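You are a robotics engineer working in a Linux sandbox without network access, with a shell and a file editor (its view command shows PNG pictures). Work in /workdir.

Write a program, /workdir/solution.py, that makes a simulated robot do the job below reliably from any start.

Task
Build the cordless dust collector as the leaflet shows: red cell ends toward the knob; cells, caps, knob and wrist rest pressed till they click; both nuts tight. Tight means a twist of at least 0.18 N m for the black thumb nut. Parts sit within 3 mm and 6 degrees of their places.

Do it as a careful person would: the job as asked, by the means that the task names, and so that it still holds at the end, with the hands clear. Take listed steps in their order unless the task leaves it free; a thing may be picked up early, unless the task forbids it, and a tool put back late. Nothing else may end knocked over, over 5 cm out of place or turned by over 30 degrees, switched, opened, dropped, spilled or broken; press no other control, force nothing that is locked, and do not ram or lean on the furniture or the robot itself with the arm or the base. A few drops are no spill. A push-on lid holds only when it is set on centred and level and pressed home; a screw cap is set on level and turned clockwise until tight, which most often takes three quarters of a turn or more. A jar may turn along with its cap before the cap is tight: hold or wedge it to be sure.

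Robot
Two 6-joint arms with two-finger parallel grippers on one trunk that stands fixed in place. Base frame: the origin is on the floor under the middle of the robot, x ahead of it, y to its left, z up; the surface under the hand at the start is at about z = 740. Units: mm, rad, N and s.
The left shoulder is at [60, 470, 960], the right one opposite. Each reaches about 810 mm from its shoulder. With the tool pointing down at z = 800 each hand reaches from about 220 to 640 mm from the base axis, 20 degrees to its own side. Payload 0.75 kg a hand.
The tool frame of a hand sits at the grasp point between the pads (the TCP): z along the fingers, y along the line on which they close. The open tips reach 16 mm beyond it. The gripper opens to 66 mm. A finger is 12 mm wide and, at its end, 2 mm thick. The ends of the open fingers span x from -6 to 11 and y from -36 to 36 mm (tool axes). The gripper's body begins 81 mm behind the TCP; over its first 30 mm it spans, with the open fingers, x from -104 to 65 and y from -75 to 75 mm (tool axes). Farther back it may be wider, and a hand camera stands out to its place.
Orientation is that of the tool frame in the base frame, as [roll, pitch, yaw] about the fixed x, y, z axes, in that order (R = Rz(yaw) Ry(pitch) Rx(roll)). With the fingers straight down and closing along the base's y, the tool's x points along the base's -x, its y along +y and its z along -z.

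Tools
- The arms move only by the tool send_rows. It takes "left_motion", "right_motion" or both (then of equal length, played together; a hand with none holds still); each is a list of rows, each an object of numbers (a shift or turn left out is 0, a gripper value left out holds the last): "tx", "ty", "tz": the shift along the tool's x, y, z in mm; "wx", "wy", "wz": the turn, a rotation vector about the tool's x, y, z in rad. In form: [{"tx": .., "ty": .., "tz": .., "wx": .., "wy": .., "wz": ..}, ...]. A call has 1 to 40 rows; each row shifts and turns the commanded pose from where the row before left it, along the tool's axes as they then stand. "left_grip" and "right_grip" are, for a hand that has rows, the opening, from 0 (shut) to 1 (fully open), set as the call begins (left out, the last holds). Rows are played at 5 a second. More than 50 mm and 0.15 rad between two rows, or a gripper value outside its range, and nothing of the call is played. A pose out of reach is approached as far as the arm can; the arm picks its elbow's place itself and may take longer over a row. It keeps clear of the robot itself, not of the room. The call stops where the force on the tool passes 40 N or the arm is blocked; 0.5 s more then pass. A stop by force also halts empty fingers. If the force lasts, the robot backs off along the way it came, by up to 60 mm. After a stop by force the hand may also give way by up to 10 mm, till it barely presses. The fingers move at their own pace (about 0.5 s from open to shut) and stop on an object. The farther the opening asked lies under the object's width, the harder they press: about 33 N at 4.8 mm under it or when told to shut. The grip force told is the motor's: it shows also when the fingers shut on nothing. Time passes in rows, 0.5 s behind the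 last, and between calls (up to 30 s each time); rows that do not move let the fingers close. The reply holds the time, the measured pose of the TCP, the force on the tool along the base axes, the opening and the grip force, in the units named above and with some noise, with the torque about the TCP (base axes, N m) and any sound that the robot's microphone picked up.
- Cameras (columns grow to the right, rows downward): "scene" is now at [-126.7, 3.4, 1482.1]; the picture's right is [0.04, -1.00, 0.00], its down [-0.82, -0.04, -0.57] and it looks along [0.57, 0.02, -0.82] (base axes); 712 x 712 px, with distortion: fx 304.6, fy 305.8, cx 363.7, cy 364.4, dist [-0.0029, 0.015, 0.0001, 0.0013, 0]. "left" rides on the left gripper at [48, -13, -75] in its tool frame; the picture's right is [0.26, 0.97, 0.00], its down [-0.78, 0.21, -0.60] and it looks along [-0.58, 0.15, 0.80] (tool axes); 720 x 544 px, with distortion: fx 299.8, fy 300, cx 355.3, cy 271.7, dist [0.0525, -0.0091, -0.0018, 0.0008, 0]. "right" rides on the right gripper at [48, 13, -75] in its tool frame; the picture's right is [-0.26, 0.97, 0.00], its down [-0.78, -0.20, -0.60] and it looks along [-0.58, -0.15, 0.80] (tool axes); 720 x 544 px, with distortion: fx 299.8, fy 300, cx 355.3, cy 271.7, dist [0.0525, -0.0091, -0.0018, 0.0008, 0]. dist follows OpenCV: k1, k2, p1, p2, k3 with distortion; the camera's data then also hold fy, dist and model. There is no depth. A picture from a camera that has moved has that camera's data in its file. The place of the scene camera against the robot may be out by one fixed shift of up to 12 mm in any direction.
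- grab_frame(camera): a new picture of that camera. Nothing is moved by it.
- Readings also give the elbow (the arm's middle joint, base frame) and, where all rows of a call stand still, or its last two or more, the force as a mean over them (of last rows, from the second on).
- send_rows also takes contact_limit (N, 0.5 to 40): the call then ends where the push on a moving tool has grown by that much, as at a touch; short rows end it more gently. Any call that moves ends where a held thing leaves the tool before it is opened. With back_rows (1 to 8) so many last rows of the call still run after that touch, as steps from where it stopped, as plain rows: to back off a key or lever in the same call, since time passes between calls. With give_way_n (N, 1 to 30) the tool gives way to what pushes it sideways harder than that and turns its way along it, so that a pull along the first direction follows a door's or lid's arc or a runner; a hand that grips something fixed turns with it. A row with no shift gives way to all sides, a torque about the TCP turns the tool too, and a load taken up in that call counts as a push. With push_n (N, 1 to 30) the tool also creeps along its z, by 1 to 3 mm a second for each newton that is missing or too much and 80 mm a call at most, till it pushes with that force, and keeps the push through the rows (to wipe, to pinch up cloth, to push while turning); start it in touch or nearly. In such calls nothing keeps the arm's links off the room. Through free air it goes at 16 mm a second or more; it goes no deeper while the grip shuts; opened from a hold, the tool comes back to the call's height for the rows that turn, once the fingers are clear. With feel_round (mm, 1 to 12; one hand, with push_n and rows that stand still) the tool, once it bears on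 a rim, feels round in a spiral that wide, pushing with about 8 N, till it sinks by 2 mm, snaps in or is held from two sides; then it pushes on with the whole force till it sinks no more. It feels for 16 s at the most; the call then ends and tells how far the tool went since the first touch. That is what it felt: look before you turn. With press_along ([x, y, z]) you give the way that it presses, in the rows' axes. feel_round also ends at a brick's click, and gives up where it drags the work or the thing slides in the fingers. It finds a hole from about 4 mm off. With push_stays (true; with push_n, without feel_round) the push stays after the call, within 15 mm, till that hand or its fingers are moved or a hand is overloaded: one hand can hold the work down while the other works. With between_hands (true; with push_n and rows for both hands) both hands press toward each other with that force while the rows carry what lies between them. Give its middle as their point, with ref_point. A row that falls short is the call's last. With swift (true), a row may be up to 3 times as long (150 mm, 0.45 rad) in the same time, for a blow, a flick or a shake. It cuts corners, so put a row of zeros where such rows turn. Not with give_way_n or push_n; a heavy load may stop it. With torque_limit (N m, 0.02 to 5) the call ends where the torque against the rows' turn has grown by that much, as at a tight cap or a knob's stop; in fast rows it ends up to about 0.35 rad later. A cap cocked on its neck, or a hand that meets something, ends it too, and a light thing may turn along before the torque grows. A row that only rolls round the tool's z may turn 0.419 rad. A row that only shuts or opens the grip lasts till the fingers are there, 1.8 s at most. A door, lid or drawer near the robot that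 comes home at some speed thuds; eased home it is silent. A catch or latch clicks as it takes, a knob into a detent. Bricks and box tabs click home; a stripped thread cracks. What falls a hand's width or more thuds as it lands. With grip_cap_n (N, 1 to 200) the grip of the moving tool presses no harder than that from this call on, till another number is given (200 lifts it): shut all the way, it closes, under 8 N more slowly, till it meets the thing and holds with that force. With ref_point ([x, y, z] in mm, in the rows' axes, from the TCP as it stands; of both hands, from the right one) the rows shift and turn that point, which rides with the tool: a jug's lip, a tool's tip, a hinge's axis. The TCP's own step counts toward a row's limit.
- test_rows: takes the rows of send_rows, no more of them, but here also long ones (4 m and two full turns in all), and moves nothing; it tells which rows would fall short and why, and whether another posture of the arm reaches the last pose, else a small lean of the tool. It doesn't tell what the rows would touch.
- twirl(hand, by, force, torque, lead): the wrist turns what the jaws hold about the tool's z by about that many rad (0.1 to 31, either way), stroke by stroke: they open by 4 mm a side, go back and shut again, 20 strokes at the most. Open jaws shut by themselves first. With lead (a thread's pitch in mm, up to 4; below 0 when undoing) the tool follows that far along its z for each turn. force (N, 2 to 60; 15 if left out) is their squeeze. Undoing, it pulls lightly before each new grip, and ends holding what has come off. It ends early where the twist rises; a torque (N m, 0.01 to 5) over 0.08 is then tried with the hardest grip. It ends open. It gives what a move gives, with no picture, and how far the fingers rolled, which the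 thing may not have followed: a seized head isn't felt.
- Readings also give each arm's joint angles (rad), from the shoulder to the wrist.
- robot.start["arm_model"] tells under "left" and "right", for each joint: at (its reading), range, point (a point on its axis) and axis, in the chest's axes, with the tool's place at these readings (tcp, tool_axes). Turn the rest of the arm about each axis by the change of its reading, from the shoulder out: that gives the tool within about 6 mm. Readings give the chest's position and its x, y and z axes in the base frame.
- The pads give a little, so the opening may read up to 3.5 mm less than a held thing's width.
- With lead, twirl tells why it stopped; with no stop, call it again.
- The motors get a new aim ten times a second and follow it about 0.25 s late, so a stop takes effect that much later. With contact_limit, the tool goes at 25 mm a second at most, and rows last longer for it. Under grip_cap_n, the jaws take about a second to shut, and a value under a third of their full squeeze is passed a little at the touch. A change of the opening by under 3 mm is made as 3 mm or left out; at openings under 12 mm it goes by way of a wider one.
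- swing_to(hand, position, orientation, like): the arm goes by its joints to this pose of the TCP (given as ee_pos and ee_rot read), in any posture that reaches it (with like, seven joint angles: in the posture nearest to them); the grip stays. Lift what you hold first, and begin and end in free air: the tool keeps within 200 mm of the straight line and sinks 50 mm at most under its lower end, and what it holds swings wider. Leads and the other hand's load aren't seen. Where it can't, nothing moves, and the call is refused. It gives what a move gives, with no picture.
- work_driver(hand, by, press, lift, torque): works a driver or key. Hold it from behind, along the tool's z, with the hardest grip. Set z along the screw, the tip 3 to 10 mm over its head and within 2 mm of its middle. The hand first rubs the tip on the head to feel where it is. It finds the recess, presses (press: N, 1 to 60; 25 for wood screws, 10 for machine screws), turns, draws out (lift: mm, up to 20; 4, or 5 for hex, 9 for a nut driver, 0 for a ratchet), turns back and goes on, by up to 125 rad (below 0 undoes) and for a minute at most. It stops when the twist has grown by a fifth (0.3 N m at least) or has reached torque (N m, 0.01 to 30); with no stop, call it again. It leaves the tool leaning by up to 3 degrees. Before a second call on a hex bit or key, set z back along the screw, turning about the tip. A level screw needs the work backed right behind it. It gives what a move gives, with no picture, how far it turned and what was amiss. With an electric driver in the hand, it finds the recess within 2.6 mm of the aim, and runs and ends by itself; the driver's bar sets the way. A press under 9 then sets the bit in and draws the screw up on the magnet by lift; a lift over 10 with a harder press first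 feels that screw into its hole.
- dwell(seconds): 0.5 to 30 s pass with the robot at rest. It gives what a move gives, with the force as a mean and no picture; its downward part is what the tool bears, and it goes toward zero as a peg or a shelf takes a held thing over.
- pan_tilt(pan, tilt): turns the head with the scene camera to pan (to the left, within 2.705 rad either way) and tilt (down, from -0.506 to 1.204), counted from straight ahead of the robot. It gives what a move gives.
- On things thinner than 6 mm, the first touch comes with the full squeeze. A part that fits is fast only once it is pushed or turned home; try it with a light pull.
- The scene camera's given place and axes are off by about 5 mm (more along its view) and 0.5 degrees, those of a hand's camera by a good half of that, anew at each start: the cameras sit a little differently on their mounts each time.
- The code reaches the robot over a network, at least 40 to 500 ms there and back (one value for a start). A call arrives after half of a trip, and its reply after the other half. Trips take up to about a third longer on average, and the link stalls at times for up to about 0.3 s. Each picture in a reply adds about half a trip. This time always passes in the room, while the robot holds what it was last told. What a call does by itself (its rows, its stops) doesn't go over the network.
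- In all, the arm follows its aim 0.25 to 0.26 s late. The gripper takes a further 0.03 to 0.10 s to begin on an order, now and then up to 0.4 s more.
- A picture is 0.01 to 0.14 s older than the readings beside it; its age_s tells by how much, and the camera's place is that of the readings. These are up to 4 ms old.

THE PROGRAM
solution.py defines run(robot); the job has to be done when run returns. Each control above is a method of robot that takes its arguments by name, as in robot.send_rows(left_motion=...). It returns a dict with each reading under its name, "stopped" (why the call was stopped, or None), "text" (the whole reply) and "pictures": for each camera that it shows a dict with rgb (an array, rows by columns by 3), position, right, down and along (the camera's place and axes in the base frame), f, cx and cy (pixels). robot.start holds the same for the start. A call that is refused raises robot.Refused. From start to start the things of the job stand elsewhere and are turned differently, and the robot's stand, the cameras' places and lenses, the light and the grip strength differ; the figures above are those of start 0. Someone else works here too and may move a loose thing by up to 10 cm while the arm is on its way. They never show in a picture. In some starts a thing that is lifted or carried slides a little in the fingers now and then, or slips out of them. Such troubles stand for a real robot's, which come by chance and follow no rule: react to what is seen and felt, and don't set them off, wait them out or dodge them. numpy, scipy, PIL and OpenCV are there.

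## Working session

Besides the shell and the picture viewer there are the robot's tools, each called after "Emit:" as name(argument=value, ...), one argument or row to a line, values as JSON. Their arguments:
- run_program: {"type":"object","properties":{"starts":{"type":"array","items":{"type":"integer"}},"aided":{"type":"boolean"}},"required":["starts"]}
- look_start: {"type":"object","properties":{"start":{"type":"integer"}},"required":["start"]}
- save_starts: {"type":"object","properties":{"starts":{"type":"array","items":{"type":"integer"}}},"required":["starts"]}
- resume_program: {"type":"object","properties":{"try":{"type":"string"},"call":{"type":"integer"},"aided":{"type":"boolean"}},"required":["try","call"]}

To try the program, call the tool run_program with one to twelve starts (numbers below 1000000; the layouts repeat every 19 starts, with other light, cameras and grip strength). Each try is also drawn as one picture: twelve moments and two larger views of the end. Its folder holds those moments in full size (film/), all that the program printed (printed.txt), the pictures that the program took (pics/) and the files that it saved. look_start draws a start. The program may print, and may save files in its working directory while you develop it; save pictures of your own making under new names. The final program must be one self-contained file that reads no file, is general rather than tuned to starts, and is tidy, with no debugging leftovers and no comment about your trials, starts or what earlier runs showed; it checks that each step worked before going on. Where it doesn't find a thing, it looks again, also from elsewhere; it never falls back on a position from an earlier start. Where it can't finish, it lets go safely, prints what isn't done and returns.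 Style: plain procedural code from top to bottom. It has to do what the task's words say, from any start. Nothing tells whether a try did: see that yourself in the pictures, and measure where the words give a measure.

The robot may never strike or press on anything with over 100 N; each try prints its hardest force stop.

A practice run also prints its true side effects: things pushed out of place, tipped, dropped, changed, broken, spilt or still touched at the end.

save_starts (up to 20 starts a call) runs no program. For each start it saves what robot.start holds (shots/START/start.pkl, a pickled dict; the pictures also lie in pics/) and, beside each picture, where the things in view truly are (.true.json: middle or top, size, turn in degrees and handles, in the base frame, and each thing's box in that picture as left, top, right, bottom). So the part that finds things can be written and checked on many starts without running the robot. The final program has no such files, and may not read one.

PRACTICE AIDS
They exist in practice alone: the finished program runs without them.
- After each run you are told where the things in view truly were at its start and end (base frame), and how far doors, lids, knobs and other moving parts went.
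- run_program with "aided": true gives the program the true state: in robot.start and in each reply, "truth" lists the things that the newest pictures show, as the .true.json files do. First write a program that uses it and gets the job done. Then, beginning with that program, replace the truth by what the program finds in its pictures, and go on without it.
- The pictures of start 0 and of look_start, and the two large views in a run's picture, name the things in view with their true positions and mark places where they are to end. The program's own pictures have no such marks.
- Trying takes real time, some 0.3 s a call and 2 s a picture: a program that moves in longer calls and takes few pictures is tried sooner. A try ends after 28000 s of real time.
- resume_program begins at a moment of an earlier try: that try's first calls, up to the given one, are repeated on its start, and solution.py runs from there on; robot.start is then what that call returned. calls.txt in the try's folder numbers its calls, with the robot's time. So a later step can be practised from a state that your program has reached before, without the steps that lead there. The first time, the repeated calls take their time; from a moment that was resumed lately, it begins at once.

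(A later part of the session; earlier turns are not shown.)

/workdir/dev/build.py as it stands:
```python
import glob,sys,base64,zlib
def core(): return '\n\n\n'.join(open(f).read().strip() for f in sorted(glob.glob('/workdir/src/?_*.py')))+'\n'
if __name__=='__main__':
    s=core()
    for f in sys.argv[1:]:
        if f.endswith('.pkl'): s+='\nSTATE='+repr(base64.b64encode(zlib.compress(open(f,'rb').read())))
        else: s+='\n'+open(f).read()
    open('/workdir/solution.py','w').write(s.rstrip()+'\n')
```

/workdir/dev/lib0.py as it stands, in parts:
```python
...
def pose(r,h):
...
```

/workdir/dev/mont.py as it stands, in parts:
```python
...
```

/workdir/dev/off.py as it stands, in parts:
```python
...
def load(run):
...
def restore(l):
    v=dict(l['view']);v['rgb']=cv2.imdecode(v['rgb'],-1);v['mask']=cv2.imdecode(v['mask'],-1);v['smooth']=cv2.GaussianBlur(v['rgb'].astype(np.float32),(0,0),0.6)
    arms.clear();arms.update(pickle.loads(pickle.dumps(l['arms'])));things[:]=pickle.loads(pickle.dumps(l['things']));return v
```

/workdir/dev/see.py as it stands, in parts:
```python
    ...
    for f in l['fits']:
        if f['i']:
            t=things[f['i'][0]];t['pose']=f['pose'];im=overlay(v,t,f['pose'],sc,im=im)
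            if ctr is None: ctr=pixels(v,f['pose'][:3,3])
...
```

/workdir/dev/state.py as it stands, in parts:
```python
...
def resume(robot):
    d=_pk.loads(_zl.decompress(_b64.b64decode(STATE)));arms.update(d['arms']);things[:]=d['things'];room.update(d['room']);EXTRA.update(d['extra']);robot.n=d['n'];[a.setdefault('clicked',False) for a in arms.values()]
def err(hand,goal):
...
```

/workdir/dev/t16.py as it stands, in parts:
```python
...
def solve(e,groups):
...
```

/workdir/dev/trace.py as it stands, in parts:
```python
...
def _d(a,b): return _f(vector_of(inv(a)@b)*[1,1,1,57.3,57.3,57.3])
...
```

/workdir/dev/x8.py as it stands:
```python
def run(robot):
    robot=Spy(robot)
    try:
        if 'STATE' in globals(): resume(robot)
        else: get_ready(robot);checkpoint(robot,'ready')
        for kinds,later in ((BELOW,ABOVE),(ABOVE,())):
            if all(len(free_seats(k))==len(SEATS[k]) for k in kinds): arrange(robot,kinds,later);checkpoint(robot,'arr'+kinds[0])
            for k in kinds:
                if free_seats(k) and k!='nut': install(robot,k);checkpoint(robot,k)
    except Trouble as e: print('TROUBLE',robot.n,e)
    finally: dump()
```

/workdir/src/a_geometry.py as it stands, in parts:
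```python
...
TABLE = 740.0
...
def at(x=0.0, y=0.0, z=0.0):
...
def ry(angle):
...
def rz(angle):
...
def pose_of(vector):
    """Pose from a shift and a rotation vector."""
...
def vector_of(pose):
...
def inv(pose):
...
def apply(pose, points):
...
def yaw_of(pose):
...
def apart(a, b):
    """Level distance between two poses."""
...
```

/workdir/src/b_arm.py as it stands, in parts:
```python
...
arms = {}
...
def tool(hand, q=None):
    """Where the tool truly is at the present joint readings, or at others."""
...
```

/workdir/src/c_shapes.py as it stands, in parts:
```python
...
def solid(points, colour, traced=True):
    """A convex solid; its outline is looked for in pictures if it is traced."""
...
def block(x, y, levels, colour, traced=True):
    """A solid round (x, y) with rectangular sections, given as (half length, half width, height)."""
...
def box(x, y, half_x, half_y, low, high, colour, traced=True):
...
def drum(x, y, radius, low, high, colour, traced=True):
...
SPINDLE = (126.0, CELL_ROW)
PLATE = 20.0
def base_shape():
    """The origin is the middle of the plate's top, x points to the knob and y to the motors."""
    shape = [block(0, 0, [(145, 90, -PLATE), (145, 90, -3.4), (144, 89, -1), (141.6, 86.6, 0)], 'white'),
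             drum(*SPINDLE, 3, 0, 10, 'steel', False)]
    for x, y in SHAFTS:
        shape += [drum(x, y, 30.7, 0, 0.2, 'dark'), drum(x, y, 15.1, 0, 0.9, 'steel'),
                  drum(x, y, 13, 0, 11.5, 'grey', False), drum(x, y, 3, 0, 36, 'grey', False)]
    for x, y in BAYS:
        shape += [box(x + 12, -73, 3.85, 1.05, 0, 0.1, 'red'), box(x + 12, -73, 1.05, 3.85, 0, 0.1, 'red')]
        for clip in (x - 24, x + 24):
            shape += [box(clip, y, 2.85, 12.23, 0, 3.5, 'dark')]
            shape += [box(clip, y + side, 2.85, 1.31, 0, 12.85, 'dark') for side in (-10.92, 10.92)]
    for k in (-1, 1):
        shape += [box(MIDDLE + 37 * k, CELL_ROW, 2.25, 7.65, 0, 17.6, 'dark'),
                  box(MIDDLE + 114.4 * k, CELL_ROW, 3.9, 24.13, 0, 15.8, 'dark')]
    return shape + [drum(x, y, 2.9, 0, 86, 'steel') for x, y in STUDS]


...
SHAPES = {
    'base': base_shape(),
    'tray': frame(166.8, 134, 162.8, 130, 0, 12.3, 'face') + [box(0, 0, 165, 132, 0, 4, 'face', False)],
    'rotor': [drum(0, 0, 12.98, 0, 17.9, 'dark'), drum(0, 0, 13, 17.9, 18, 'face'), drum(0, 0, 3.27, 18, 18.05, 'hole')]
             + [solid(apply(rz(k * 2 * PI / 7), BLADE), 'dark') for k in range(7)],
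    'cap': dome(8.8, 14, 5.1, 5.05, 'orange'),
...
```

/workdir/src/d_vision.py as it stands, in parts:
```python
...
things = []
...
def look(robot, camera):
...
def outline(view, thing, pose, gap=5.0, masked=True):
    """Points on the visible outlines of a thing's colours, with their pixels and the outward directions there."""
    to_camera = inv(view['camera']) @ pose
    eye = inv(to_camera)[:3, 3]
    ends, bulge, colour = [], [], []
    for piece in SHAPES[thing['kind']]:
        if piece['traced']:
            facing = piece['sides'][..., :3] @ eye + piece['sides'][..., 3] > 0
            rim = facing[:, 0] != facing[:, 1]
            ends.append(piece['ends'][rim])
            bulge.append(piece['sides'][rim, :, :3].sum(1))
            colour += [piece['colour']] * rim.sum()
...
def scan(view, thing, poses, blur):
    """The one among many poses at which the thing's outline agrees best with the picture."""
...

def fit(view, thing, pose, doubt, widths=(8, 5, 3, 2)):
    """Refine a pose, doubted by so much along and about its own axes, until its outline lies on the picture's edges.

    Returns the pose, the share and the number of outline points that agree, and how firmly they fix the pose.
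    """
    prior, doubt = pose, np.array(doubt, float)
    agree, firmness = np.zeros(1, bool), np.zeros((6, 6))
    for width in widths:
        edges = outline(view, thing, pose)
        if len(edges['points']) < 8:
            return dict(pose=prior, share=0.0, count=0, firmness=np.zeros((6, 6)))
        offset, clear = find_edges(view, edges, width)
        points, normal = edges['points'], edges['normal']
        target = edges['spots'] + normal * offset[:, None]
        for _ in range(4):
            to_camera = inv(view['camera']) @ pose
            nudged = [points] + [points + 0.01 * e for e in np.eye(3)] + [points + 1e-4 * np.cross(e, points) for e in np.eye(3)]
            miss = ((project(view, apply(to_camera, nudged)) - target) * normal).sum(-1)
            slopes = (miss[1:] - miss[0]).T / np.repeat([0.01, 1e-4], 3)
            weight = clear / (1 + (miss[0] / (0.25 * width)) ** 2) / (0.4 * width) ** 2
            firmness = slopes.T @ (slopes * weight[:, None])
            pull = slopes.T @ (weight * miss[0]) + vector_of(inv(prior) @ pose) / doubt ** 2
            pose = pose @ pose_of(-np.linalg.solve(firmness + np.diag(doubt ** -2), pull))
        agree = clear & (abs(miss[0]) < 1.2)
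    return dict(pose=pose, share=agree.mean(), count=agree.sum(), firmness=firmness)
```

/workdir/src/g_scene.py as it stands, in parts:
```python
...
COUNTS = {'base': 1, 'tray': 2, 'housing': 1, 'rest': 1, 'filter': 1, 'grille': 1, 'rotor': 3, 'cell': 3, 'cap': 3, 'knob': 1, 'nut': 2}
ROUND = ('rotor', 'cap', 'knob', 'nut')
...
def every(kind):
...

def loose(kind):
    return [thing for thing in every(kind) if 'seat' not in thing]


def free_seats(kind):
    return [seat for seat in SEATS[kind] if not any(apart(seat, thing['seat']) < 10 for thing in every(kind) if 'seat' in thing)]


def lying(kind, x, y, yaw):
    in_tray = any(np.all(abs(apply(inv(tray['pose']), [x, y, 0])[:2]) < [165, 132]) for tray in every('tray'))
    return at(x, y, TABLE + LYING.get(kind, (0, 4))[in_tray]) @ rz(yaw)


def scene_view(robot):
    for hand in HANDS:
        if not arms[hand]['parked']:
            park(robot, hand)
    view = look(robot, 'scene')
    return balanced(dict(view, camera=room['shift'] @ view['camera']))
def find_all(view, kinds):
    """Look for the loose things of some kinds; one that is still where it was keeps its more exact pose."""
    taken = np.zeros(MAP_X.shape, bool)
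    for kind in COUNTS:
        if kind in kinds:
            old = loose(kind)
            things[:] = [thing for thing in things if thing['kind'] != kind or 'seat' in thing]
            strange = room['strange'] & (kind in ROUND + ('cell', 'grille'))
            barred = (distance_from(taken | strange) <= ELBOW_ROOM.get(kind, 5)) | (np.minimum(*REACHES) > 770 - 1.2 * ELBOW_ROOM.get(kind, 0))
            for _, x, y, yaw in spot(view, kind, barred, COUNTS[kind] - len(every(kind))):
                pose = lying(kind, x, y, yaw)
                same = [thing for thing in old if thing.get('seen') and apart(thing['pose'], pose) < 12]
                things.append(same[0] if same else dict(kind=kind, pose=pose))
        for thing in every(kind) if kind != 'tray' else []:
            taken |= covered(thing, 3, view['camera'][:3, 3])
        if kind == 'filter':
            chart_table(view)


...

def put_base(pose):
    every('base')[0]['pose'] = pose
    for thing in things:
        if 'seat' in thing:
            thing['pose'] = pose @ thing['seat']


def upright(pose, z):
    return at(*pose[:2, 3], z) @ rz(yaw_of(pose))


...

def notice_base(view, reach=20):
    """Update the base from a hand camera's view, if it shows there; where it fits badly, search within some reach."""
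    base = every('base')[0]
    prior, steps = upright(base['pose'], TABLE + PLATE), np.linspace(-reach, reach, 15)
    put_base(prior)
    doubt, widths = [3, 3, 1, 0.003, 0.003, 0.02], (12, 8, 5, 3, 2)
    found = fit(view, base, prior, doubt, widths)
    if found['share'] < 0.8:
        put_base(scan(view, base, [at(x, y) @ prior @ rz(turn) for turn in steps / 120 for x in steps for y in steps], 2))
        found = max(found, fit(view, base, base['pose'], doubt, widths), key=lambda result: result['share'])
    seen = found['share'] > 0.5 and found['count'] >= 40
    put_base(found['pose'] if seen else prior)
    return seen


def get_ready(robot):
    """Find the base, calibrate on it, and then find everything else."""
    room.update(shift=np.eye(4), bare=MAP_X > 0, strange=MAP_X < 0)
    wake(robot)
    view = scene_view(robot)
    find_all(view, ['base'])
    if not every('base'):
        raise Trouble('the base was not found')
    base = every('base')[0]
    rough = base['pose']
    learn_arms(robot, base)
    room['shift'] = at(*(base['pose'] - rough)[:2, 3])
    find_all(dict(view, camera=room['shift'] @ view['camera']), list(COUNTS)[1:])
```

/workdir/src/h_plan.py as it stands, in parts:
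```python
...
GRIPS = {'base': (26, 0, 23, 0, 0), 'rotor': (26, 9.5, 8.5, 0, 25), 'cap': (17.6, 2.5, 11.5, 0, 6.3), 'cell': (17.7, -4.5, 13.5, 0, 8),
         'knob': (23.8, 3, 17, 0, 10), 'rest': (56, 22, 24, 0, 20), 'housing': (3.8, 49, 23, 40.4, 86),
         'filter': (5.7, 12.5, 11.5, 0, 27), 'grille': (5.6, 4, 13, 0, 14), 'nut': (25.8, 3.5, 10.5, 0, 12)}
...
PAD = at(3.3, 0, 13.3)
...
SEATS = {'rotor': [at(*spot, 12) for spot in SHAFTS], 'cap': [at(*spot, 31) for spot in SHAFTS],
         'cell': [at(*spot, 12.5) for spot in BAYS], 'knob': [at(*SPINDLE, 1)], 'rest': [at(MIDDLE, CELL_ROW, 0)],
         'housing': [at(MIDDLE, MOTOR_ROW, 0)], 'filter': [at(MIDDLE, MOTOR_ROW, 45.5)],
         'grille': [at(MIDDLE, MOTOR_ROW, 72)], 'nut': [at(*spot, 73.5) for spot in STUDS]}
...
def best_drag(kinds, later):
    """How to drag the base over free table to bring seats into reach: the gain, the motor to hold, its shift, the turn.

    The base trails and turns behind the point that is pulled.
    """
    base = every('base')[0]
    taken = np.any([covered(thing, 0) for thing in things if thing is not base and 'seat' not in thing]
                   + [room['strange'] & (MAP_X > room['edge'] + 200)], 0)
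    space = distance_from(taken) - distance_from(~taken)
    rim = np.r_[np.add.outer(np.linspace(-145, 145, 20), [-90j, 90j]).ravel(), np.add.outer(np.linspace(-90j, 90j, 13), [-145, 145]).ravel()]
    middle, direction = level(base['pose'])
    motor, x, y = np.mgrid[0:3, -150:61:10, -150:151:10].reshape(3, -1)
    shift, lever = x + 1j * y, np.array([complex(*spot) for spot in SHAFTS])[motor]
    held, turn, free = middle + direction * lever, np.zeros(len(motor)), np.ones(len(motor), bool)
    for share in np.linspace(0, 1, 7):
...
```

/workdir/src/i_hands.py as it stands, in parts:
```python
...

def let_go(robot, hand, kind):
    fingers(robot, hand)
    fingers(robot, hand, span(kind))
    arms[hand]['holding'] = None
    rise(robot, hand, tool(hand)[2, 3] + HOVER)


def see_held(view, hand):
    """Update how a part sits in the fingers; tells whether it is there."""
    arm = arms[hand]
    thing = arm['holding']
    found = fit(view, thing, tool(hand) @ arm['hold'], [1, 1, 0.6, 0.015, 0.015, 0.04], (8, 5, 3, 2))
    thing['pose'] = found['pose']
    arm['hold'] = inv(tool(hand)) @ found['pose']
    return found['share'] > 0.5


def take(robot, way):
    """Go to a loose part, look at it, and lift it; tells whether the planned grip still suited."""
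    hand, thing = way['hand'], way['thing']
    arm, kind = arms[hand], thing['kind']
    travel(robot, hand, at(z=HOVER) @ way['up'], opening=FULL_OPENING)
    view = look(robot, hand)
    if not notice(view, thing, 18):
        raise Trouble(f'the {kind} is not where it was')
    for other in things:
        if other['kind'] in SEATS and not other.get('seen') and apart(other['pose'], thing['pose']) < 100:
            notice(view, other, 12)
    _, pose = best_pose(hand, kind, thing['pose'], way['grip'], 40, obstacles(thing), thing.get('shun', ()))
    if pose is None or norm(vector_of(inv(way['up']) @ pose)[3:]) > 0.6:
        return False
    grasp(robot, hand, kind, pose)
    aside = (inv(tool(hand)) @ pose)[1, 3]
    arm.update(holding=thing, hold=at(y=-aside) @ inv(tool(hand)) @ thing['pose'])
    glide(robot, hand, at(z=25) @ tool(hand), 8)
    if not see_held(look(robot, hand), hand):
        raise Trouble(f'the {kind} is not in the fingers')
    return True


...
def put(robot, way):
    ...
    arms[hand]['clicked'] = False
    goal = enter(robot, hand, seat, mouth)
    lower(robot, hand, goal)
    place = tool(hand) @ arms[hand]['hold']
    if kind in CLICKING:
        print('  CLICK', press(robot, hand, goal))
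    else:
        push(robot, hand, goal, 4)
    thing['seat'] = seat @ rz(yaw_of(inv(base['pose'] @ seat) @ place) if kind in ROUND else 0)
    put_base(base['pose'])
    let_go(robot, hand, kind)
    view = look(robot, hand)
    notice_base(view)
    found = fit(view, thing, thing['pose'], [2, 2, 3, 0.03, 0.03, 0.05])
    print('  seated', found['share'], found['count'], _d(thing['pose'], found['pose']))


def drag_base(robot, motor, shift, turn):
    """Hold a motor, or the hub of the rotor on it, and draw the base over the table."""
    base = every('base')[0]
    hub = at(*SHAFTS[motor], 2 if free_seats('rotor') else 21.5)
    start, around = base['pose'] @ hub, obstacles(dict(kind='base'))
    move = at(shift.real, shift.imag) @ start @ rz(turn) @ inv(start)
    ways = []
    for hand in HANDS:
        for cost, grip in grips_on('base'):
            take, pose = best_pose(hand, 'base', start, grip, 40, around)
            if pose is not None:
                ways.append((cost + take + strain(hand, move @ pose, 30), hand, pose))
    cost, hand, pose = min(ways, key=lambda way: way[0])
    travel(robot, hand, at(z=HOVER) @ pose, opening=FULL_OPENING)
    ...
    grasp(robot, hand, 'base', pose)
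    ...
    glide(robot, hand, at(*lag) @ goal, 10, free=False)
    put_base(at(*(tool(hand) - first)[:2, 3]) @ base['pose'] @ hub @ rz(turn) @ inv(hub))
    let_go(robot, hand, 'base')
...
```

```bash
cd /workdir; python3 - <<'E'
p='src/c_shapes.py';s=open(p).read()
s=s.replace("""    shape = [block(0, 0, [(145, 90, -PLATE), (145, 90, -3.4), (144, 89, -1), (141.6, 86.6, 0)], 'white'),
             drum(*SPINDLE, 3, 0, 10, 'steel', False)]""","""    shape = [block(0, 0, [(145, 90, -3.4), (144, 89, -1), (141.6, 86.6, 0)], 'white'),
             box(0, 0, 145, 90, -PLATE, -3.4, 'white', False), drum(*SPINDLE, 3, 0, 10, 'steel', False)]""")
open(p,'w').write(s)
p='src/h_plan.py';s=open(p).read()
s=s.replace("'knob': (23.8, 3, 17, 0, 10)","'knob': (23.8, 3, 17, 0, 11)")
open(p,'w').write(s)
E
cd dev; cat > t31.py <<'E'
from off import *
_fit=fit;R=[]
def fit(*a,**k): r=_fit(*a,**k);R.append(r);return r
for run in sys.argv[1:]:
  for l in load(run)['log']:
    fs=[f for f in l['fits'] if f['kind']=='base']
    if not fs: continue
    v=restore(l);R.clear();ok=notice_base(v);B=max(fs,key=lambda f:f['share'])
    print(run,l['n'],'old',apply(B['pose'],[*SPINDLE,0]),round(B['share'],2),B['count'],'new',apply(things[0]['pose'],[*SPINDLE,0]),ok,[(round(float(r['share']),2),int(r['count'])) for r in R])
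E
python3 t31.py 020 021 | head -24;  python3 t31.py 018 | head -12
```

```text
020 382 old [316.59 -73.94 759.07] 0.74 111 new [317.16 -77.17 759.53] True []
020 384 old [316.82 -74.15 759.08] 0.69 99 new [317.43 -77.34 759.8 ] True []
020 391 old [316.85 -75.09 759.54] 0.78 117 new [317.11 -77.52 759.61] True []
020 394 old [316.85 -76.15 758.77] 0.65 102 new [317.13 -77.33 759.72] True []
020 402 old [316.93 -74.26 759.45] 0.7 112 new [317.43 -77.22 759.78] True []
020 405 old [316.79 -76.15 759.07] 0.64 97 new [317.06 -77.36 760.02] True []
020 410 old [316.95 -74.24 759.5 ] 0.73 117 new [317.43 -77.37 759.89] True []
020 413 old [316.37 -73.74 758.84] 0.56 88 new [317.1  -77.29 759.87] True []
020 420 old [316.58 -74.32 759.37] 0.8 119 new [317.11 -77.38 759.84] True []
020 423 old [317.04 -73.47 758.17] 0.7 107 new [317.08 -77.34 759.68] True []
020 431 old [316.89 -74.31 759.48] 0.78 124 new [317.38 -77.32 759.86] True []
020 434 old [316.77 -76.04 759.52] 0.66 104 new [316.99 -77.13 759.99] True []
020 442 old [316.9  -74.06 759.1 ] 0.73 116 new [317.42 -77.51 759.91] True []
020 445 old [316.95 -76.11 759.52] 0.64 103 new [317.19 -77.33 759.97] True []
020 453 old [317.01 -74.22 759.12] 0.71 116 new [317.39 -77.45 759.66] True []
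020 456 old [316.81 -76.51 759.15] 0.68 102 new [317.03 -77.66 759.63] True []
020 464 old [316.94 -76.25 759.14] 0.67 106 new [317.2  -77.38 759.81] True []
021 373 old [317.82 -77.02 758.78] 0.93 241 new [317.29 -77.57 759.76] True []
021 376 old [317.3  -77.68 759.89] 0.78 210 new [317.3  -77.67 759.88] True []
021 379 old [317.56 -77.34 759.79] 0.85 146 new [317.57 -77.34 759.77] True []
021 382 old [317.49 -77.53 759.6 ] 0.86 128 new [317.48 -77.55 759.52] True []
021 385 old [317.57 -77.72 759.02] 0.67 84 new [317.57 -77.72 759.02] True []
021 388 old [317.57 -77.72 760.  ] 0.0 0 new [317.57 -77.72 760.  ] False []
021 391 old [315.86 -76.41 760.84] 0.84 75 new [316.06 -77.57 760.95] True []
018 290 old [317.43 -79.53 760.12] 0.97 190 new [317.43 -79.53 760.14] True []
018 292 old [317.98 -80.25 759.81] 0.96 167 new [317.97 -80.25 759.88] True []
018 299 old [317.26 -79.01 759.89] 0.91 187 new [317.3  -78.99 759.96] True []
018 305 old [317.51 -78.8  760.05] 0.94 217 new [317.46 -78.81 760.08] True []
018 319 old [317.24 -79.21 759.79] 0.9 189 new [317.26 -79.22 759.81] True []
018 321 old [317.25 -78.98 759.67] 0.91 197 new [317.22 -78.99 759.68] True []
018 332 old [317.09 -77.82 759.69] 0.87 224 new [317.09 -77.82 759.68] True []
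018 357 old [317.16 -78.19 760.03] 0.76 104 new [317.16 -78.23 760.09] True []
018 359 old [316.98 -78.23 759.88] 0.83 119 new [316.97 -78.2  759.84] True []
018 370 old [317.53 -77.61 759.74] 0.87 182 new [317.52 -77.6  759.72] True []
```

```bash
cd /workdir; grep -n "'white'" src/c_shapes.py; grep -o "'knob': (23.8[^)]*)" src/h_plan.py; python3 dev/build.py dev/log.py dev/state.py dev/trace.py runs/018_start0/cp_cell.pkl dev/x8.py
```

```text
44:    shape = [block(0, 0, [(145, 90, -3.4), (144, 89, -1), (141.6, 86.6, 0)], 'white'),
45:             box(0, 0, 145, 90, -PLATE, -3.4, 'white', False), drum(*SPINDLE, 3, 0, 10, 'steel', False)]
'knob': (23.8, 3, 17, 0, 11)
```

Emit:
resume_program(
  try="018_start0",
  call=370,
)

```text
start 0: the program ran to its end; ended at 661 s after 100 calls; force stops 0; side effects: dust filter is still touched; picture: runs/022_start0/film.png
truly, at the start (base frame, mm): collector base middle [431.0, 62.0, 793.0], turned -88.0 degrees; fan rotor middle [539.0, -160.0, 753.0], turned -90.0 degrees; fan rotor middle [538.0, -248.0, 753.0], turned -90.0 degrees; fan rotor middle [538.0, -336.0, 753.0], turned -90.0 degrees; fan housing middle [543.0, 372.0, 780.0], turned -88.0 degrees; pleated filter middle [431.0, 368.0, 764.0], turned -88.0 degrees; collector grille middle [323.0, 365.0, 760.0], turned -88.0 degrees; rotor cap middle [464.0, -140.0, 751.0], turned -90.0 degrees; rotor cap middle [464.0, -183.0, 751.0], turned -90.0 degrees; rotor cap middle [464.0, -226.0, 751.0], turned -90.0 degrees; battery cell middle [392.0, -160.0, 757.0], turned -90.0 degrees; battery cell middle [392.0, -248.0, 757.0], turned -90.0 degrees; battery cell middle [459.0, -413.0, 749.0], turned 8.0 degrees; black thumb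 nut middle [366.0, -366.0, 751.0], turned -24.0 degrees; black thumb nut middle [463.0, -313.0, 751.0], turned -90.0 degrees; wrist rest middle [303.0, -247.0, 767.0], turned -90.0 degrees
truly, at the end (base frame, mm): collector base middle [348.0, 57.0, 793.0], turned -80.0 degrees; fan rotor middle [384.0, 82.0, 781.0], turned -54.0 degrees; fan rotor middle [373.0, 149.0, 781.0], turned -107.0 degrees; fan rotor middle [396.0, 16.0, 781.0], turned -56.0 degrees; fan housing middle [384.0, 81.0, 796.0], turned -80.0 degrees; pleated filter middle [385.0, 83.0, 862.0], turned -80.0 degrees; collector grille middle [323.0, 365.0, 760.0], turned -88.0 degrees; rotor cap middle [397.0, 15.0, 798.0], turned -73.0 degrees; rotor cap middle [385.0, 82.0, 798.0], turned -65.0 degrees; rotor cap middle [373.0, 149.0, 798.0], turned -115.0 degrees; black thumb nut middle [364.0, -366.0, 751.0], turned -24.0 degrees; black thumb nut middle [462.0, -314.0, 751.0], turned -90.0 degrees; wrist rest middle [299.0, 66.0, 792.0], turned -80.0 degrees; speed knob middle [317.0, -77.0, 771.0], turned -82.0 degrees; beige collector part tray middle [431.0, 368.0, 746.0], turned -88.0 degrees; blue collector part tray middle [420.0, -248.0, 749.0], turned -90.0 degrees
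PLAN knob cost 0.1 right lean 0 [459.4 -357.0] -> [126.0 -54.0]
 grasp 379 [-0.1 -0.5 -0.3 -0.2 -0.1 -0.2] 22.9
  push 6 391 [0.8 0.9 10.2] -> [-0.1 0.1 9.4] F [1.5 -0.2 10.4]
  TEXT 392 the right : [-0.6, -2.3, -9.0] | row 3 (right hand): sank
  at [-0.2 -0.3 0.9 0.1 -0.1 0.0]
  push 10 394 [-0.2 -0.3 0.9] -> [-0.2 -1.2 0.4] F [0.0 -0.3 17.4]
  TEXT 395 heard: snap
  push 18 395 [-0.2 -1.2 0.4] -> [-0.9 -1.2 -0.7] F [-1.7 -1.4 22.0]
  CLICK True
  seated 1.0 34 [-0.1 0.1 -0.1 0.0 -0.2 -0.1]
CHECKPOINT knob call 400 clock 567.9
PLAN rest cost 0.3 right lean 8 [300.2 -248.9] -> [-18.0 -54.0]
 grasp 407 [-0.2 0.2 0.4 0.1 -0.0 -0.1] 55.4
  push 6 419 [1.4 0.4 19.3] -> [2.2 -1.1 17.0] F [-1.2 -2.4 7.6]
  push 10 421 [3.0 1.4 16.7] -> [3.1 1.4 16.5] F [-3.1 -6.6 24.4]
  push 18 422 [3.1 1.4 16.5] -> [5.7 0.2 9.8] F [1.7 5.9 24.4]
  push 26 423 [5.7 0.2 9.8] -> [5.6 0.0 8.4] F [4.6 12.5 29.6]
  push 32 424 [5.6 0.0 8.4] -> [5.8 -0.1 7.5] F [5.4 14.0 33.9]
  CLICK False
  seated 0.034482758620689655 3 [-1.1 -0.4 3.0 -0.1 1.5 1.0]
CHECKPOINT rest call 428 clock 601.6
DRAG? -0.0 0 0j 0.0
CHECKPOINT arrhousing call 428 clock 601.6
PLAN housing cost 0.1 left lean 0 [544.0 374.0] -> [-18.0 40.0]
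 grasp 436 [0.2 0.5 0.6 -0.1 -0.0 0.2] 3.4
  push 6 446 [-0.2 0.2 84.7] -> [-1.3 0.8 78.5] F [1.6 -1.8 1.8]
  push 4 454 [-1.2 -0.4 0.6] -> [-1.1 -0.7 0.3] F [1.3 -1.1 8.8]
  seated 0.7437185929648241 148 [0.8 -0.3 -0.3 0.1 -0.1 -0.0]
CHECKPOINT housing call 458 clock 645.8
PLAN filter cost 0.1 left lean 0 [430.0 364.0] -> [-18.0 40.0]
 grasp 465 [-0.3 -0.2 0.5 -0.0 0.2 -0.5] 4.7
  base 0.00/0 [0.0 0.0 -0.3 0.0 -0.0 -0.0]
SETBACK 470 the base is not where it was
TROUBLE 470 still holding
```

```bash
cd /workdir/dev; python3 - <<'E'
from off import *
d=load('022')
print([(i,l['n']) for i,l in enumerate(d['log'])])
E
python3 see.py 022 7,10 | tail -12
```

```text
[(0, 373), (1, 381), (2, 384), (3, 386), (4, 393), (5, 400), (6, 403), (7, 409), (8, 412), (9, 414), (10, 428), (11, 432), (12, 438), (13, 441), (14, 443), (15, 458), (16, 461), (17, 467), (18, 470)]
7 call 409 rest 0.9 74
10 call 428 base 0.93 175
10 call 428 rest 0.03 3
```

View /workdir/runs/022_start0/film.png

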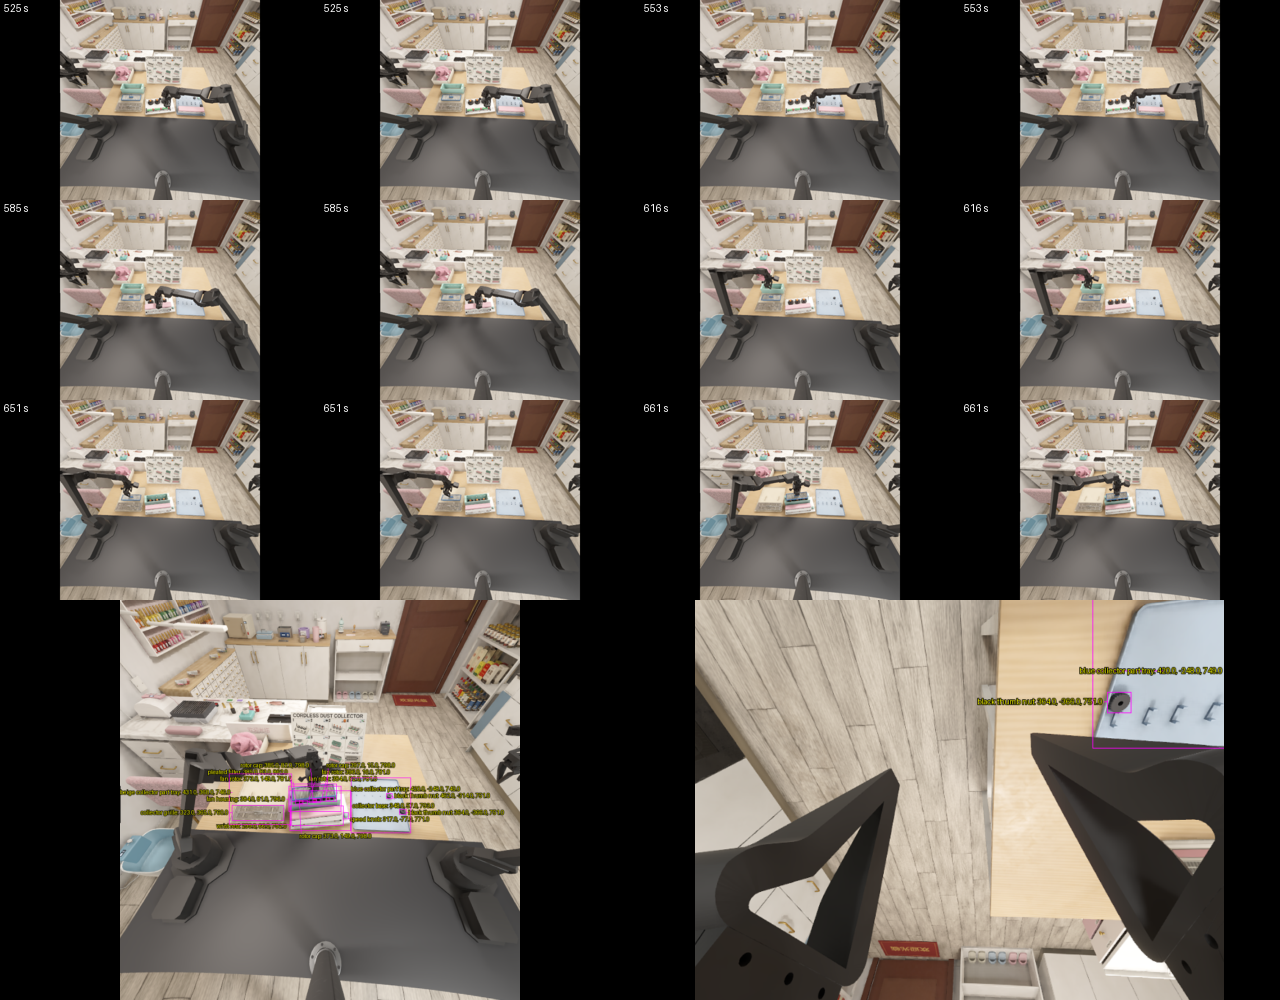

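```bash
cd /workdir/dev; python3 see.py 022 9,10 | tail -12
```

```text
9 call 414 rest 0.95 76
9 call 414 base 0.96 75
10 call 428 base 0.93 175
10 call 428 rest 0.03 3
```

View /workdir/v.png

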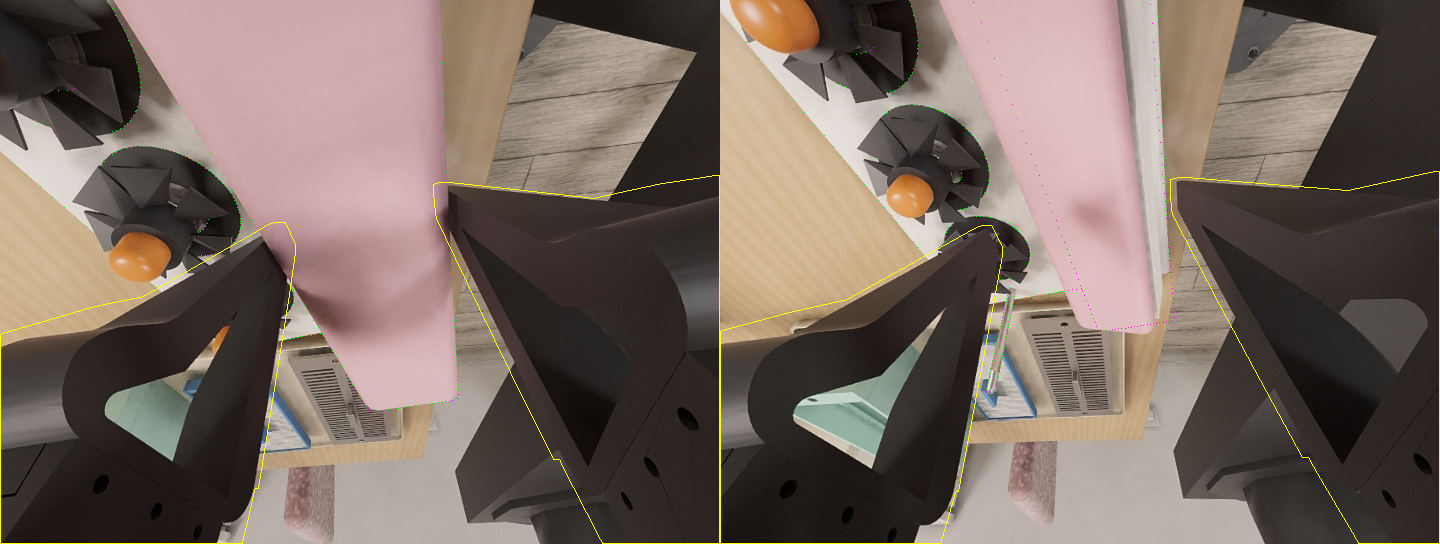

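```bash
cd /workdir; python3 - <<'E'
def sub(p,a,b,n=1):
    s=open(p).read();assert s.count(a)>=1,(p,a);open(p,'w').write(s.replace(a,b))
def cut(p,a,b,new):
    s=open(p).read();i=s.index(a);j=s.index(b,i) if b else len(s);open(p,'w').write(s[:i]+new+s[j:])
D='src/d_vision.py';G='src/g_scene.py';H='src/h_plan.py';I='src/i_hands.py';J='src/j_job.py';F='src/f_moves.py'
sub(D,'''def fit(view, thing, pose, doubt, widths=(8, 5, 3, 2)):
    """Refine a pose, doubted by so much along and about its own axes, until its outline lies on the picture's edges.

    Returns the pose, the share and the number of outline points that agree, and how firmly they fix the pose.
    """
    prior, doubt = pose, np.array(doubt, float)
    agree, firmness = np.zeros(1, bool), np.zeros((6, 6))
''','''def fit(view, thing, pose, doubt, widths=(8, 5, 3, 2), axes=np.eye(4)):
    """Refine a pose, doubted by so much along and about some axes on the thing, until its outline lies on the edges.

    Returns the pose with the share and the number of outline points that agree.
    """
    prior, doubt = pose, np.array(doubt, float)
''')
sub(D,"share=0.0, count=0, firmness=np.zeros((6, 6)))","share=0.0, count=0)")
sub(D,"points, normal = edges['points'], edges['normal']","points, normal = apply(inv(axes), edges['points']), edges['normal']")
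sub(D,"            to_camera = inv(view['camera']) @ pose\n            nudged","            to_camera = inv(view['camera']) @ pose @ axes\n            nudged")
sub(D,"vector_of(inv(prior) @ pose) / doubt ** 2","vector_of(inv(prior @ axes) @ pose @ axes) / doubt ** 2")
sub(D,"pose = pose @ pose_of(-np.linalg.solve(firmness + np.diag(doubt ** -2), pull))","pose = pose @ axes @ pose_of(-np.linalg.solve(firmness + np.diag(doubt ** -2), pull)) @ inv(axes)")
sub(D,"count=agree.sum(), firmness=firmness)","count=agree.sum())")
cut(G,'def loose','def lying','''def free_seats(kind):
    filled = [seat for other, seat in every('base')[0].get('parts', []) if other == kind]
    return [seat for seat in SEATS[kind] if all(apart(seat, other) > 10 for other in filled)]


def build_in(thing, seat):
    """From now on a part counts as a piece of the base."""
    things[:] = [other for other in things if other is not thing]
    every('base')[0].setdefault('parts', []).append((thing['kind'], seat))
    SHAPES['base'] = SHAPES['base'] + [solid(apply(seat, piece['points']), piece['colour'], piece['traced'] and thing['kind'] != 'rotor')
                                       for piece in SHAPES[thing['kind']]]


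''')
sub(G,'''            old = loose(kind)
            things[:] = [thing for thing in things if thing['kind'] != kind or 'seat' in thing]
''','''            old = every(kind)
            things[:] = [thing for thing in things if thing['kind'] != kind]
''')
sub(G,"COUNTS[kind] - len(every(kind)))","len(free_seats(kind)) if kind in SEATS else COUNTS[kind])")
cut(G,'def put_base','def upright','')
cut(G,'def notice_base','def get_ready','''def notice_base(view, reach=20):
    """Update the base from a hand camera's view, if it shows there; where it fits badly, search within some reach."""
    base = every('base')[0]
    prior, steps = upright(base['pose'], TABLE + PLATE), np.linspace(-reach, reach, 15)
    doubt, widths = [3, 3, 1, 0.003, 0.003, 0.02], (8, 5, 3, 2)
    found = fit(view, base, prior, doubt, widths)
    if found['share'] < 0.7:
        rough = scan(view, base, [at(x, y) @ prior @ rz(turn) for turn in steps / 120 for x in steps for y in steps], 2)
        found = max(found, fit(view, base, rough, doubt, widths), key=lambda result: result['share'])
    seen = found['share'] > 0.5 and found['count'] >= 40
    if seen:
        base['pose'] = found['pose']
    return seen


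''')
for p in (H,I,J): 
    s=open(p).read();open(p,'w').write(s.replace('loose(','every('))
sub(H,"if thing is not base and 'seat' not in thing]","if thing is not base]")
sub(H,"'rest': (56, 22, 24, 0, 20)","'rest': (56, 22, 24, 0, 16)")
sub(I,"    put_base(at(*(tool(hand) - first)[:2, 3]) @ base['pose'] @ hub @ rz(turn) @ inv(hub))","    base['pose'] = at(*(tool(hand) - first)[:2, 3]) @ base['pose'] @ hub @ rz(turn) @ inv(hub)")
cut(I,'def see_held','def take','''def see_held(view, hand):
    """Update how a part sits in the fingers, where it may have slid or pivoted; tells whether it is there."""
    arm = arms[hand]
    thing, pad = arm['holding'], tool(hand) @ PAD
    axes = inv(arm['hold']) @ PAD
    doubt = [0.7, 0.7, 0.7, 0.015, 0.025, 0.015]
    found = fit(view, thing, tool(hand) @ arm['hold'], doubt, axes=axes)
    if found['share'] < 0.65:
        steps, turns = np.arange(-9, 9.1, 1.5), np.arange(-5, 6) * 0.04
        rough = scan(view, thing, [pad @ at(x, 0, z) @ ry(turn) @ inv(axes) for x in steps for z in steps for turn in turns], 1.5)
        found = max(found, fit(view, thing, rough, np.multiply(doubt, 2), axes=axes), key=lambda result: result['share'])
    thing['pose'] = found['pose']
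    arm['hold'] = inv(tool(hand)) @ found['pose']
    return found['share'] > 0.5


''')
cut(I,"    thing['seat'] = seat @","def drag_base",'''    let_go(robot, hand, kind)
    view = look(robot, hand)
    thing['pose'] = base['pose'] @ seat @ rz(yaw_of(inv(base['pose'] @ seat) @ place) if kind in ROUND else 0)
    notice_base(view)
    found = fit(view, thing, thing['pose'], [2, 2, 3, 0.03, 0.03, 0.05])
    print('  seated', round(found['share'], 2), found['count'], _d(base['pose'] @ seat, found['pose']))
    build_in(thing, seat @ rz(yaw_of(inv(base['pose'] @ seat) @ place) if kind in ROUND else 0))


''')
sub('dev/state.py',"robot.n=d['n'];","robot.n=d['n'];remerge();")
open('dev/state.py','a').write('''def remerge():
    SHAPES['base']=base_shape();b=every('base')[0];parts=b.pop('parts',[])
    for k,s in parts: build_in(dict(kind=k),s)
    for t in list(things):
        if 'seat' in t: build_in(t,t['seat'])
''')
s=open('dev/off.py').read()
s=s.replace("things[:]=pickle.loads(pickle.dumps(l['things']));return v","things[:]=pickle.loads(pickle.dumps(l['things']));remerge();return v")
s+='''def remerge():
    SHAPES['base']=base_shape()
    if not every('base'): return
    for k,s in every('base')[0].pop('parts',[]): build_in(dict(kind=k),s)
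    for t in list(things):
        if 'seat' in t: build_in(t,t['seat'])
'''
open('dev/off.py','w').write(s)
s=open('dev/see.py').read()
s=s.replace("""        if f['i']:
            t=things[f['i'][0]];""","""        if f['i']:
            t=min(every(f['kind']),key=lambda t:apart(t['pose'],f['pose']));""")
open('dev/see.py','w').write(s)
E
cd dev; cat > t31.py <<'E'
import off
from off import *
_fit=off.fit;R=[]
def fit(*a,**k): r=_fit(*a,**k);R.append(r);return r
off.fit=fit
for run in sys.argv[1:]:
  for l in load(run)['log']:
    fs=[f for f in l['fits'] if f['kind']=='base']
    if not fs: continue
    v=restore(l);R.clear();t0=time.time();ok=notice_base(v);B=max(fs,key=lambda f:f['share'])
    print(run,l['n'],'old',apply(B['pose'],[*SPINDLE,0]),round(B['share'],2),B['count'],'new',apply(things[0]['pose'],[*SPINDLE,0]),ok,[(round(float(r['share']),2),int(r['count'])) for r in R],round(time.time()-t0,1))
E
python3 t31.py 022; python3 t31.py 018 | head -5; cd ..; python3 dev/build.py dev/log.py dev/state.py dev/trace.py runs/022_start0/cp_knob.pkl dev/x8.py
```

```text
022 384 old [317.06 -77.32 759.66] 0.91 86 new [317.12 -77.28 759.61] True [(0.82, 122)] 0.1
022 386 old [317.04 -76.99 759.81] 0.91 79 new [317.07 -76.89 759.74] True [(0.92, 109)] 0.1
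022 393 old [317.16 -77.94 760.11] 0.93 94 new [317.1  -77.3  759.86] True [(0.92, 126)] 0.1
022 400 old [317.06 -77.64 759.81] 0.87 128 new [317.03 -77.54 759.68] True [(0.93, 251)] 0.1
022 412 old [316.48 -77.21 759.84] 0.95 57 new [317.06 -77.64 759.81] False [(0.21, 92), (0.21, 92)] 0.4
022 414 old [316.74 -77.21 760.05] 0.96 75 new [316.69 -77.24 759.18] True [(0.92, 59)] 0.1
022 428 old [317.26 -76.95 759.58] 0.93 175 new [317.21 -76.94 759.35] True [(0.68, 207), (0.68, 207)] 0.3
022 441 old [317.47 -77.65 760.1 ] 1.0 45 new [317.26 -76.95 759.58] False [(0.38, 73), (0.2, 33)] 0.2
022 443 old [317.55 -77.45 760.07] 0.98 44 new [317.47 -77.65 760.1 ] False [(0.5, 71), (0.28, 42)] 0.3
022 458 old [317.87 -77.84 760.26] 0.98 55 new [317.43 -77.9  760.59] True [(0.65, 224), (0.65, 224)] 0.4
022 470 old [317.87 -77.84 760.  ] 0.0 0 new [317.87 -77.84 760.26] False [(0.23, 59), (0.3, 75)] 0.4
018 290 old [317.43 -79.53 760.12] 0.97 190 new [317.47 -79.48 760.01] True [(0.84, 217)] 0.1
018 292 old [317.98 -80.25 759.81] 0.96 167 new [317.91 -80.27 759.95] True [(0.87, 178)] 0.0
018 299 old [317.26 -79.01 759.89] 0.91 187 new [317.29 -78.98 760.04] True [(0.89, 183)] 0.0
018 305 old [317.51 -78.8  760.05] 0.94 217 new [317.56 -78.78 759.63] True [(0.95, 304)] 0.1
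018 319 old [317.24 -79.21 759.79] 0.9 189 new [317.28 -79.19 759.64] True [(0.72, 230)] 0.0
```

Emit:
resume_program(
  try="022_start0",
  call=400,
)

```text
start 0: the program ran to its end; ended at 692 s after 97 calls; force stops 0; side effects: dust grille is still touched; picture: runs/023_start0/film.png
truly, at the start (base frame, mm): collector base middle [431.0, 62.0, 793.0], turned -88.0 degrees; fan rotor middle [539.0, -160.0, 753.0], turned -90.0 degrees; fan rotor middle [538.0, -248.0, 753.0], turned -90.0 degrees; fan rotor middle [538.0, -336.0, 753.0], turned -90.0 degrees; fan housing middle [543.0, 372.0, 780.0], turned -88.0 degrees; pleated filter middle [431.0, 368.0, 764.0], turned -88.0 degrees; collector grille middle [323.0, 365.0, 760.0], turned -88.0 degrees; rotor cap middle [464.0, -140.0, 751.0], turned -90.0 degrees; rotor cap middle [464.0, -183.0, 751.0], turned -90.0 degrees; rotor cap middle [464.0, -226.0, 751.0], turned -90.0 degrees; battery cell middle [392.0, -160.0, 757.0], turned -90.0 degrees; battery cell middle [392.0, -248.0, 757.0], turned -90.0 degrees; battery cell middle [459.0, -413.0, 749.0], turned 8.0 degrees; black thumb nut middle [366.0, -366.0, 751.0], turned -24.0 degrees; black thumb nut middle [463.0, -313.0, 751.0], turned -90.0 degrees; wrist rest middle [303.0, -247.0, 767.0], turned -90.0 degrees
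truly, at the end (base frame, mm): collector base middle [348.0, 57.0, 793.0], turned -80.0 degrees; fan housing middle [384.0, 81.0, 796.0], turned -80.0 degrees; pleated filter middle [383.0, 80.0, 818.0], turned -80.0 degrees; collector grille middle [383.0, 84.0, 865.0], turned -80.0 degrees; black thumb nut middle [364.0, -366.0, 751.0], turned -24.0 degrees; black thumb nut middle [462.0, -314.0, 751.0], turned -90.0 degrees; wrist rest middle [292.0, 65.0, 783.0], turned -80.0 degrees; speed knob middle [317.0, -77.0, 771.0], turned -82.0 degrees; beige collector part tray middle [431.0, 368.0, 746.0], turned -88.0 degrees; blue collector part tray middle [420.0, -248.0, 749.0], turned -90.0 degrees; dust collector leaflet middle [771.0, 28.0, 873.0], turned -89.0 degrees
PLAN rest cost 0.3 right lean 8 [300.2 -248.9] -> [-18.0 -54.0]
 grasp 406 [-0.8 0.4 0.8 0.0 0.0 0.2] 55.4
  push 6 418 [-0.5 -1.0 13.1] -> [-1.2 -2.0 6.0] F [-3.9 -6.1 1.5]
  push 10 421 [-0.1 -0.4 1.6] -> [-0.4 -0.9 0.6] F [3.1 7.8 15.3]
  TEXT 422 heard: snap
  push 18 422 [-0.4 -0.9 0.6] -> [-0.7 -1.1 -0.4] F [1.6 9.1 20.2]
  CLICK True
  seated 0.86 84 [0.2 0.1 -0.0 0.3 0.2 0.2]
CHECKPOINT rest call 426 clock 598.9
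DRAG? -0.0 0 0j 0.0
CHECKPOINT arrhousing call 426 clock 598.9
PLAN housing cost 0.1 left lean 0 [544.0 374.0] -> [-18.0 40.0]
 grasp 436 [0.4 -0.8 0.9 0.1 0.0 -0.3] 3.4
  push 6 446 [-0.5 -0.6 84.3] -> [-1.2 0.8 78.6] F [0.4 0.9 1.4]
  push 4 454 [-0.8 -0.7 1.0] -> [-1.1 -0.6 0.3] F [1.1 -0.2 9.0]
  seated 0.7 138 [1.0 -0.1 -0.0 -0.1 0.1 0.1]
CHECKPOINT housing call 458 clock 644.7
PLAN filter cost 0.1 left lean 0 [430.0 364.0] -> [-18.0 40.0]
 grasp 466 [-0.2 -0.1 0.2 -0.1 0.2 -0.1] 4.7
  base 0.72/47 [-0.0 -0.0 -0.5 -0.1 0.1 -0.1]
  base 0.79/61 [-0.0 -0.4 0.2 0.1 -0.0 -0.0]
  push 6 478 [-0.9 -1.0 26.4] -> [-2.2 2.1 18.2] F [-1.8 4.0 2.1]
  push 4 481 [-1.3 -1.2 0.5] -> [-1.2 -1.2 0.4] F [2.0 -2.1 10.4]
  seated 0.99 103 [0.8 -1.0 0.7 -0.5 -0.2 -0.1]
CHECKPOINT filter call 485 clock 675.0
PLAN grille cost 0.1 left lean 0 [326.0 362.0] -> [-18.0 40.0]
 grasp 492 [-0.2 0.3 0.7 -0.2 0.3 0.2] 7.3
  held 0.58/439 [0.3 -0.0 0.4 -0.3 -0.2 0.2]
  base 0.44/17 [0.0 0.0 0.0 0.0 0.0 0.0]
SETBACK 497 the base is not where it was
TROUBLE 497 still holding
```

```bash
cd /workdir/dev; python3 see.py 023 -3,-1 | tail -12
```

```text
-3 call 487 grille 0.98 1183
-1 call 497 grille 0.74 553
-1 call 497 base 0.58 22
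-1 call 497 base 0.44 17
```

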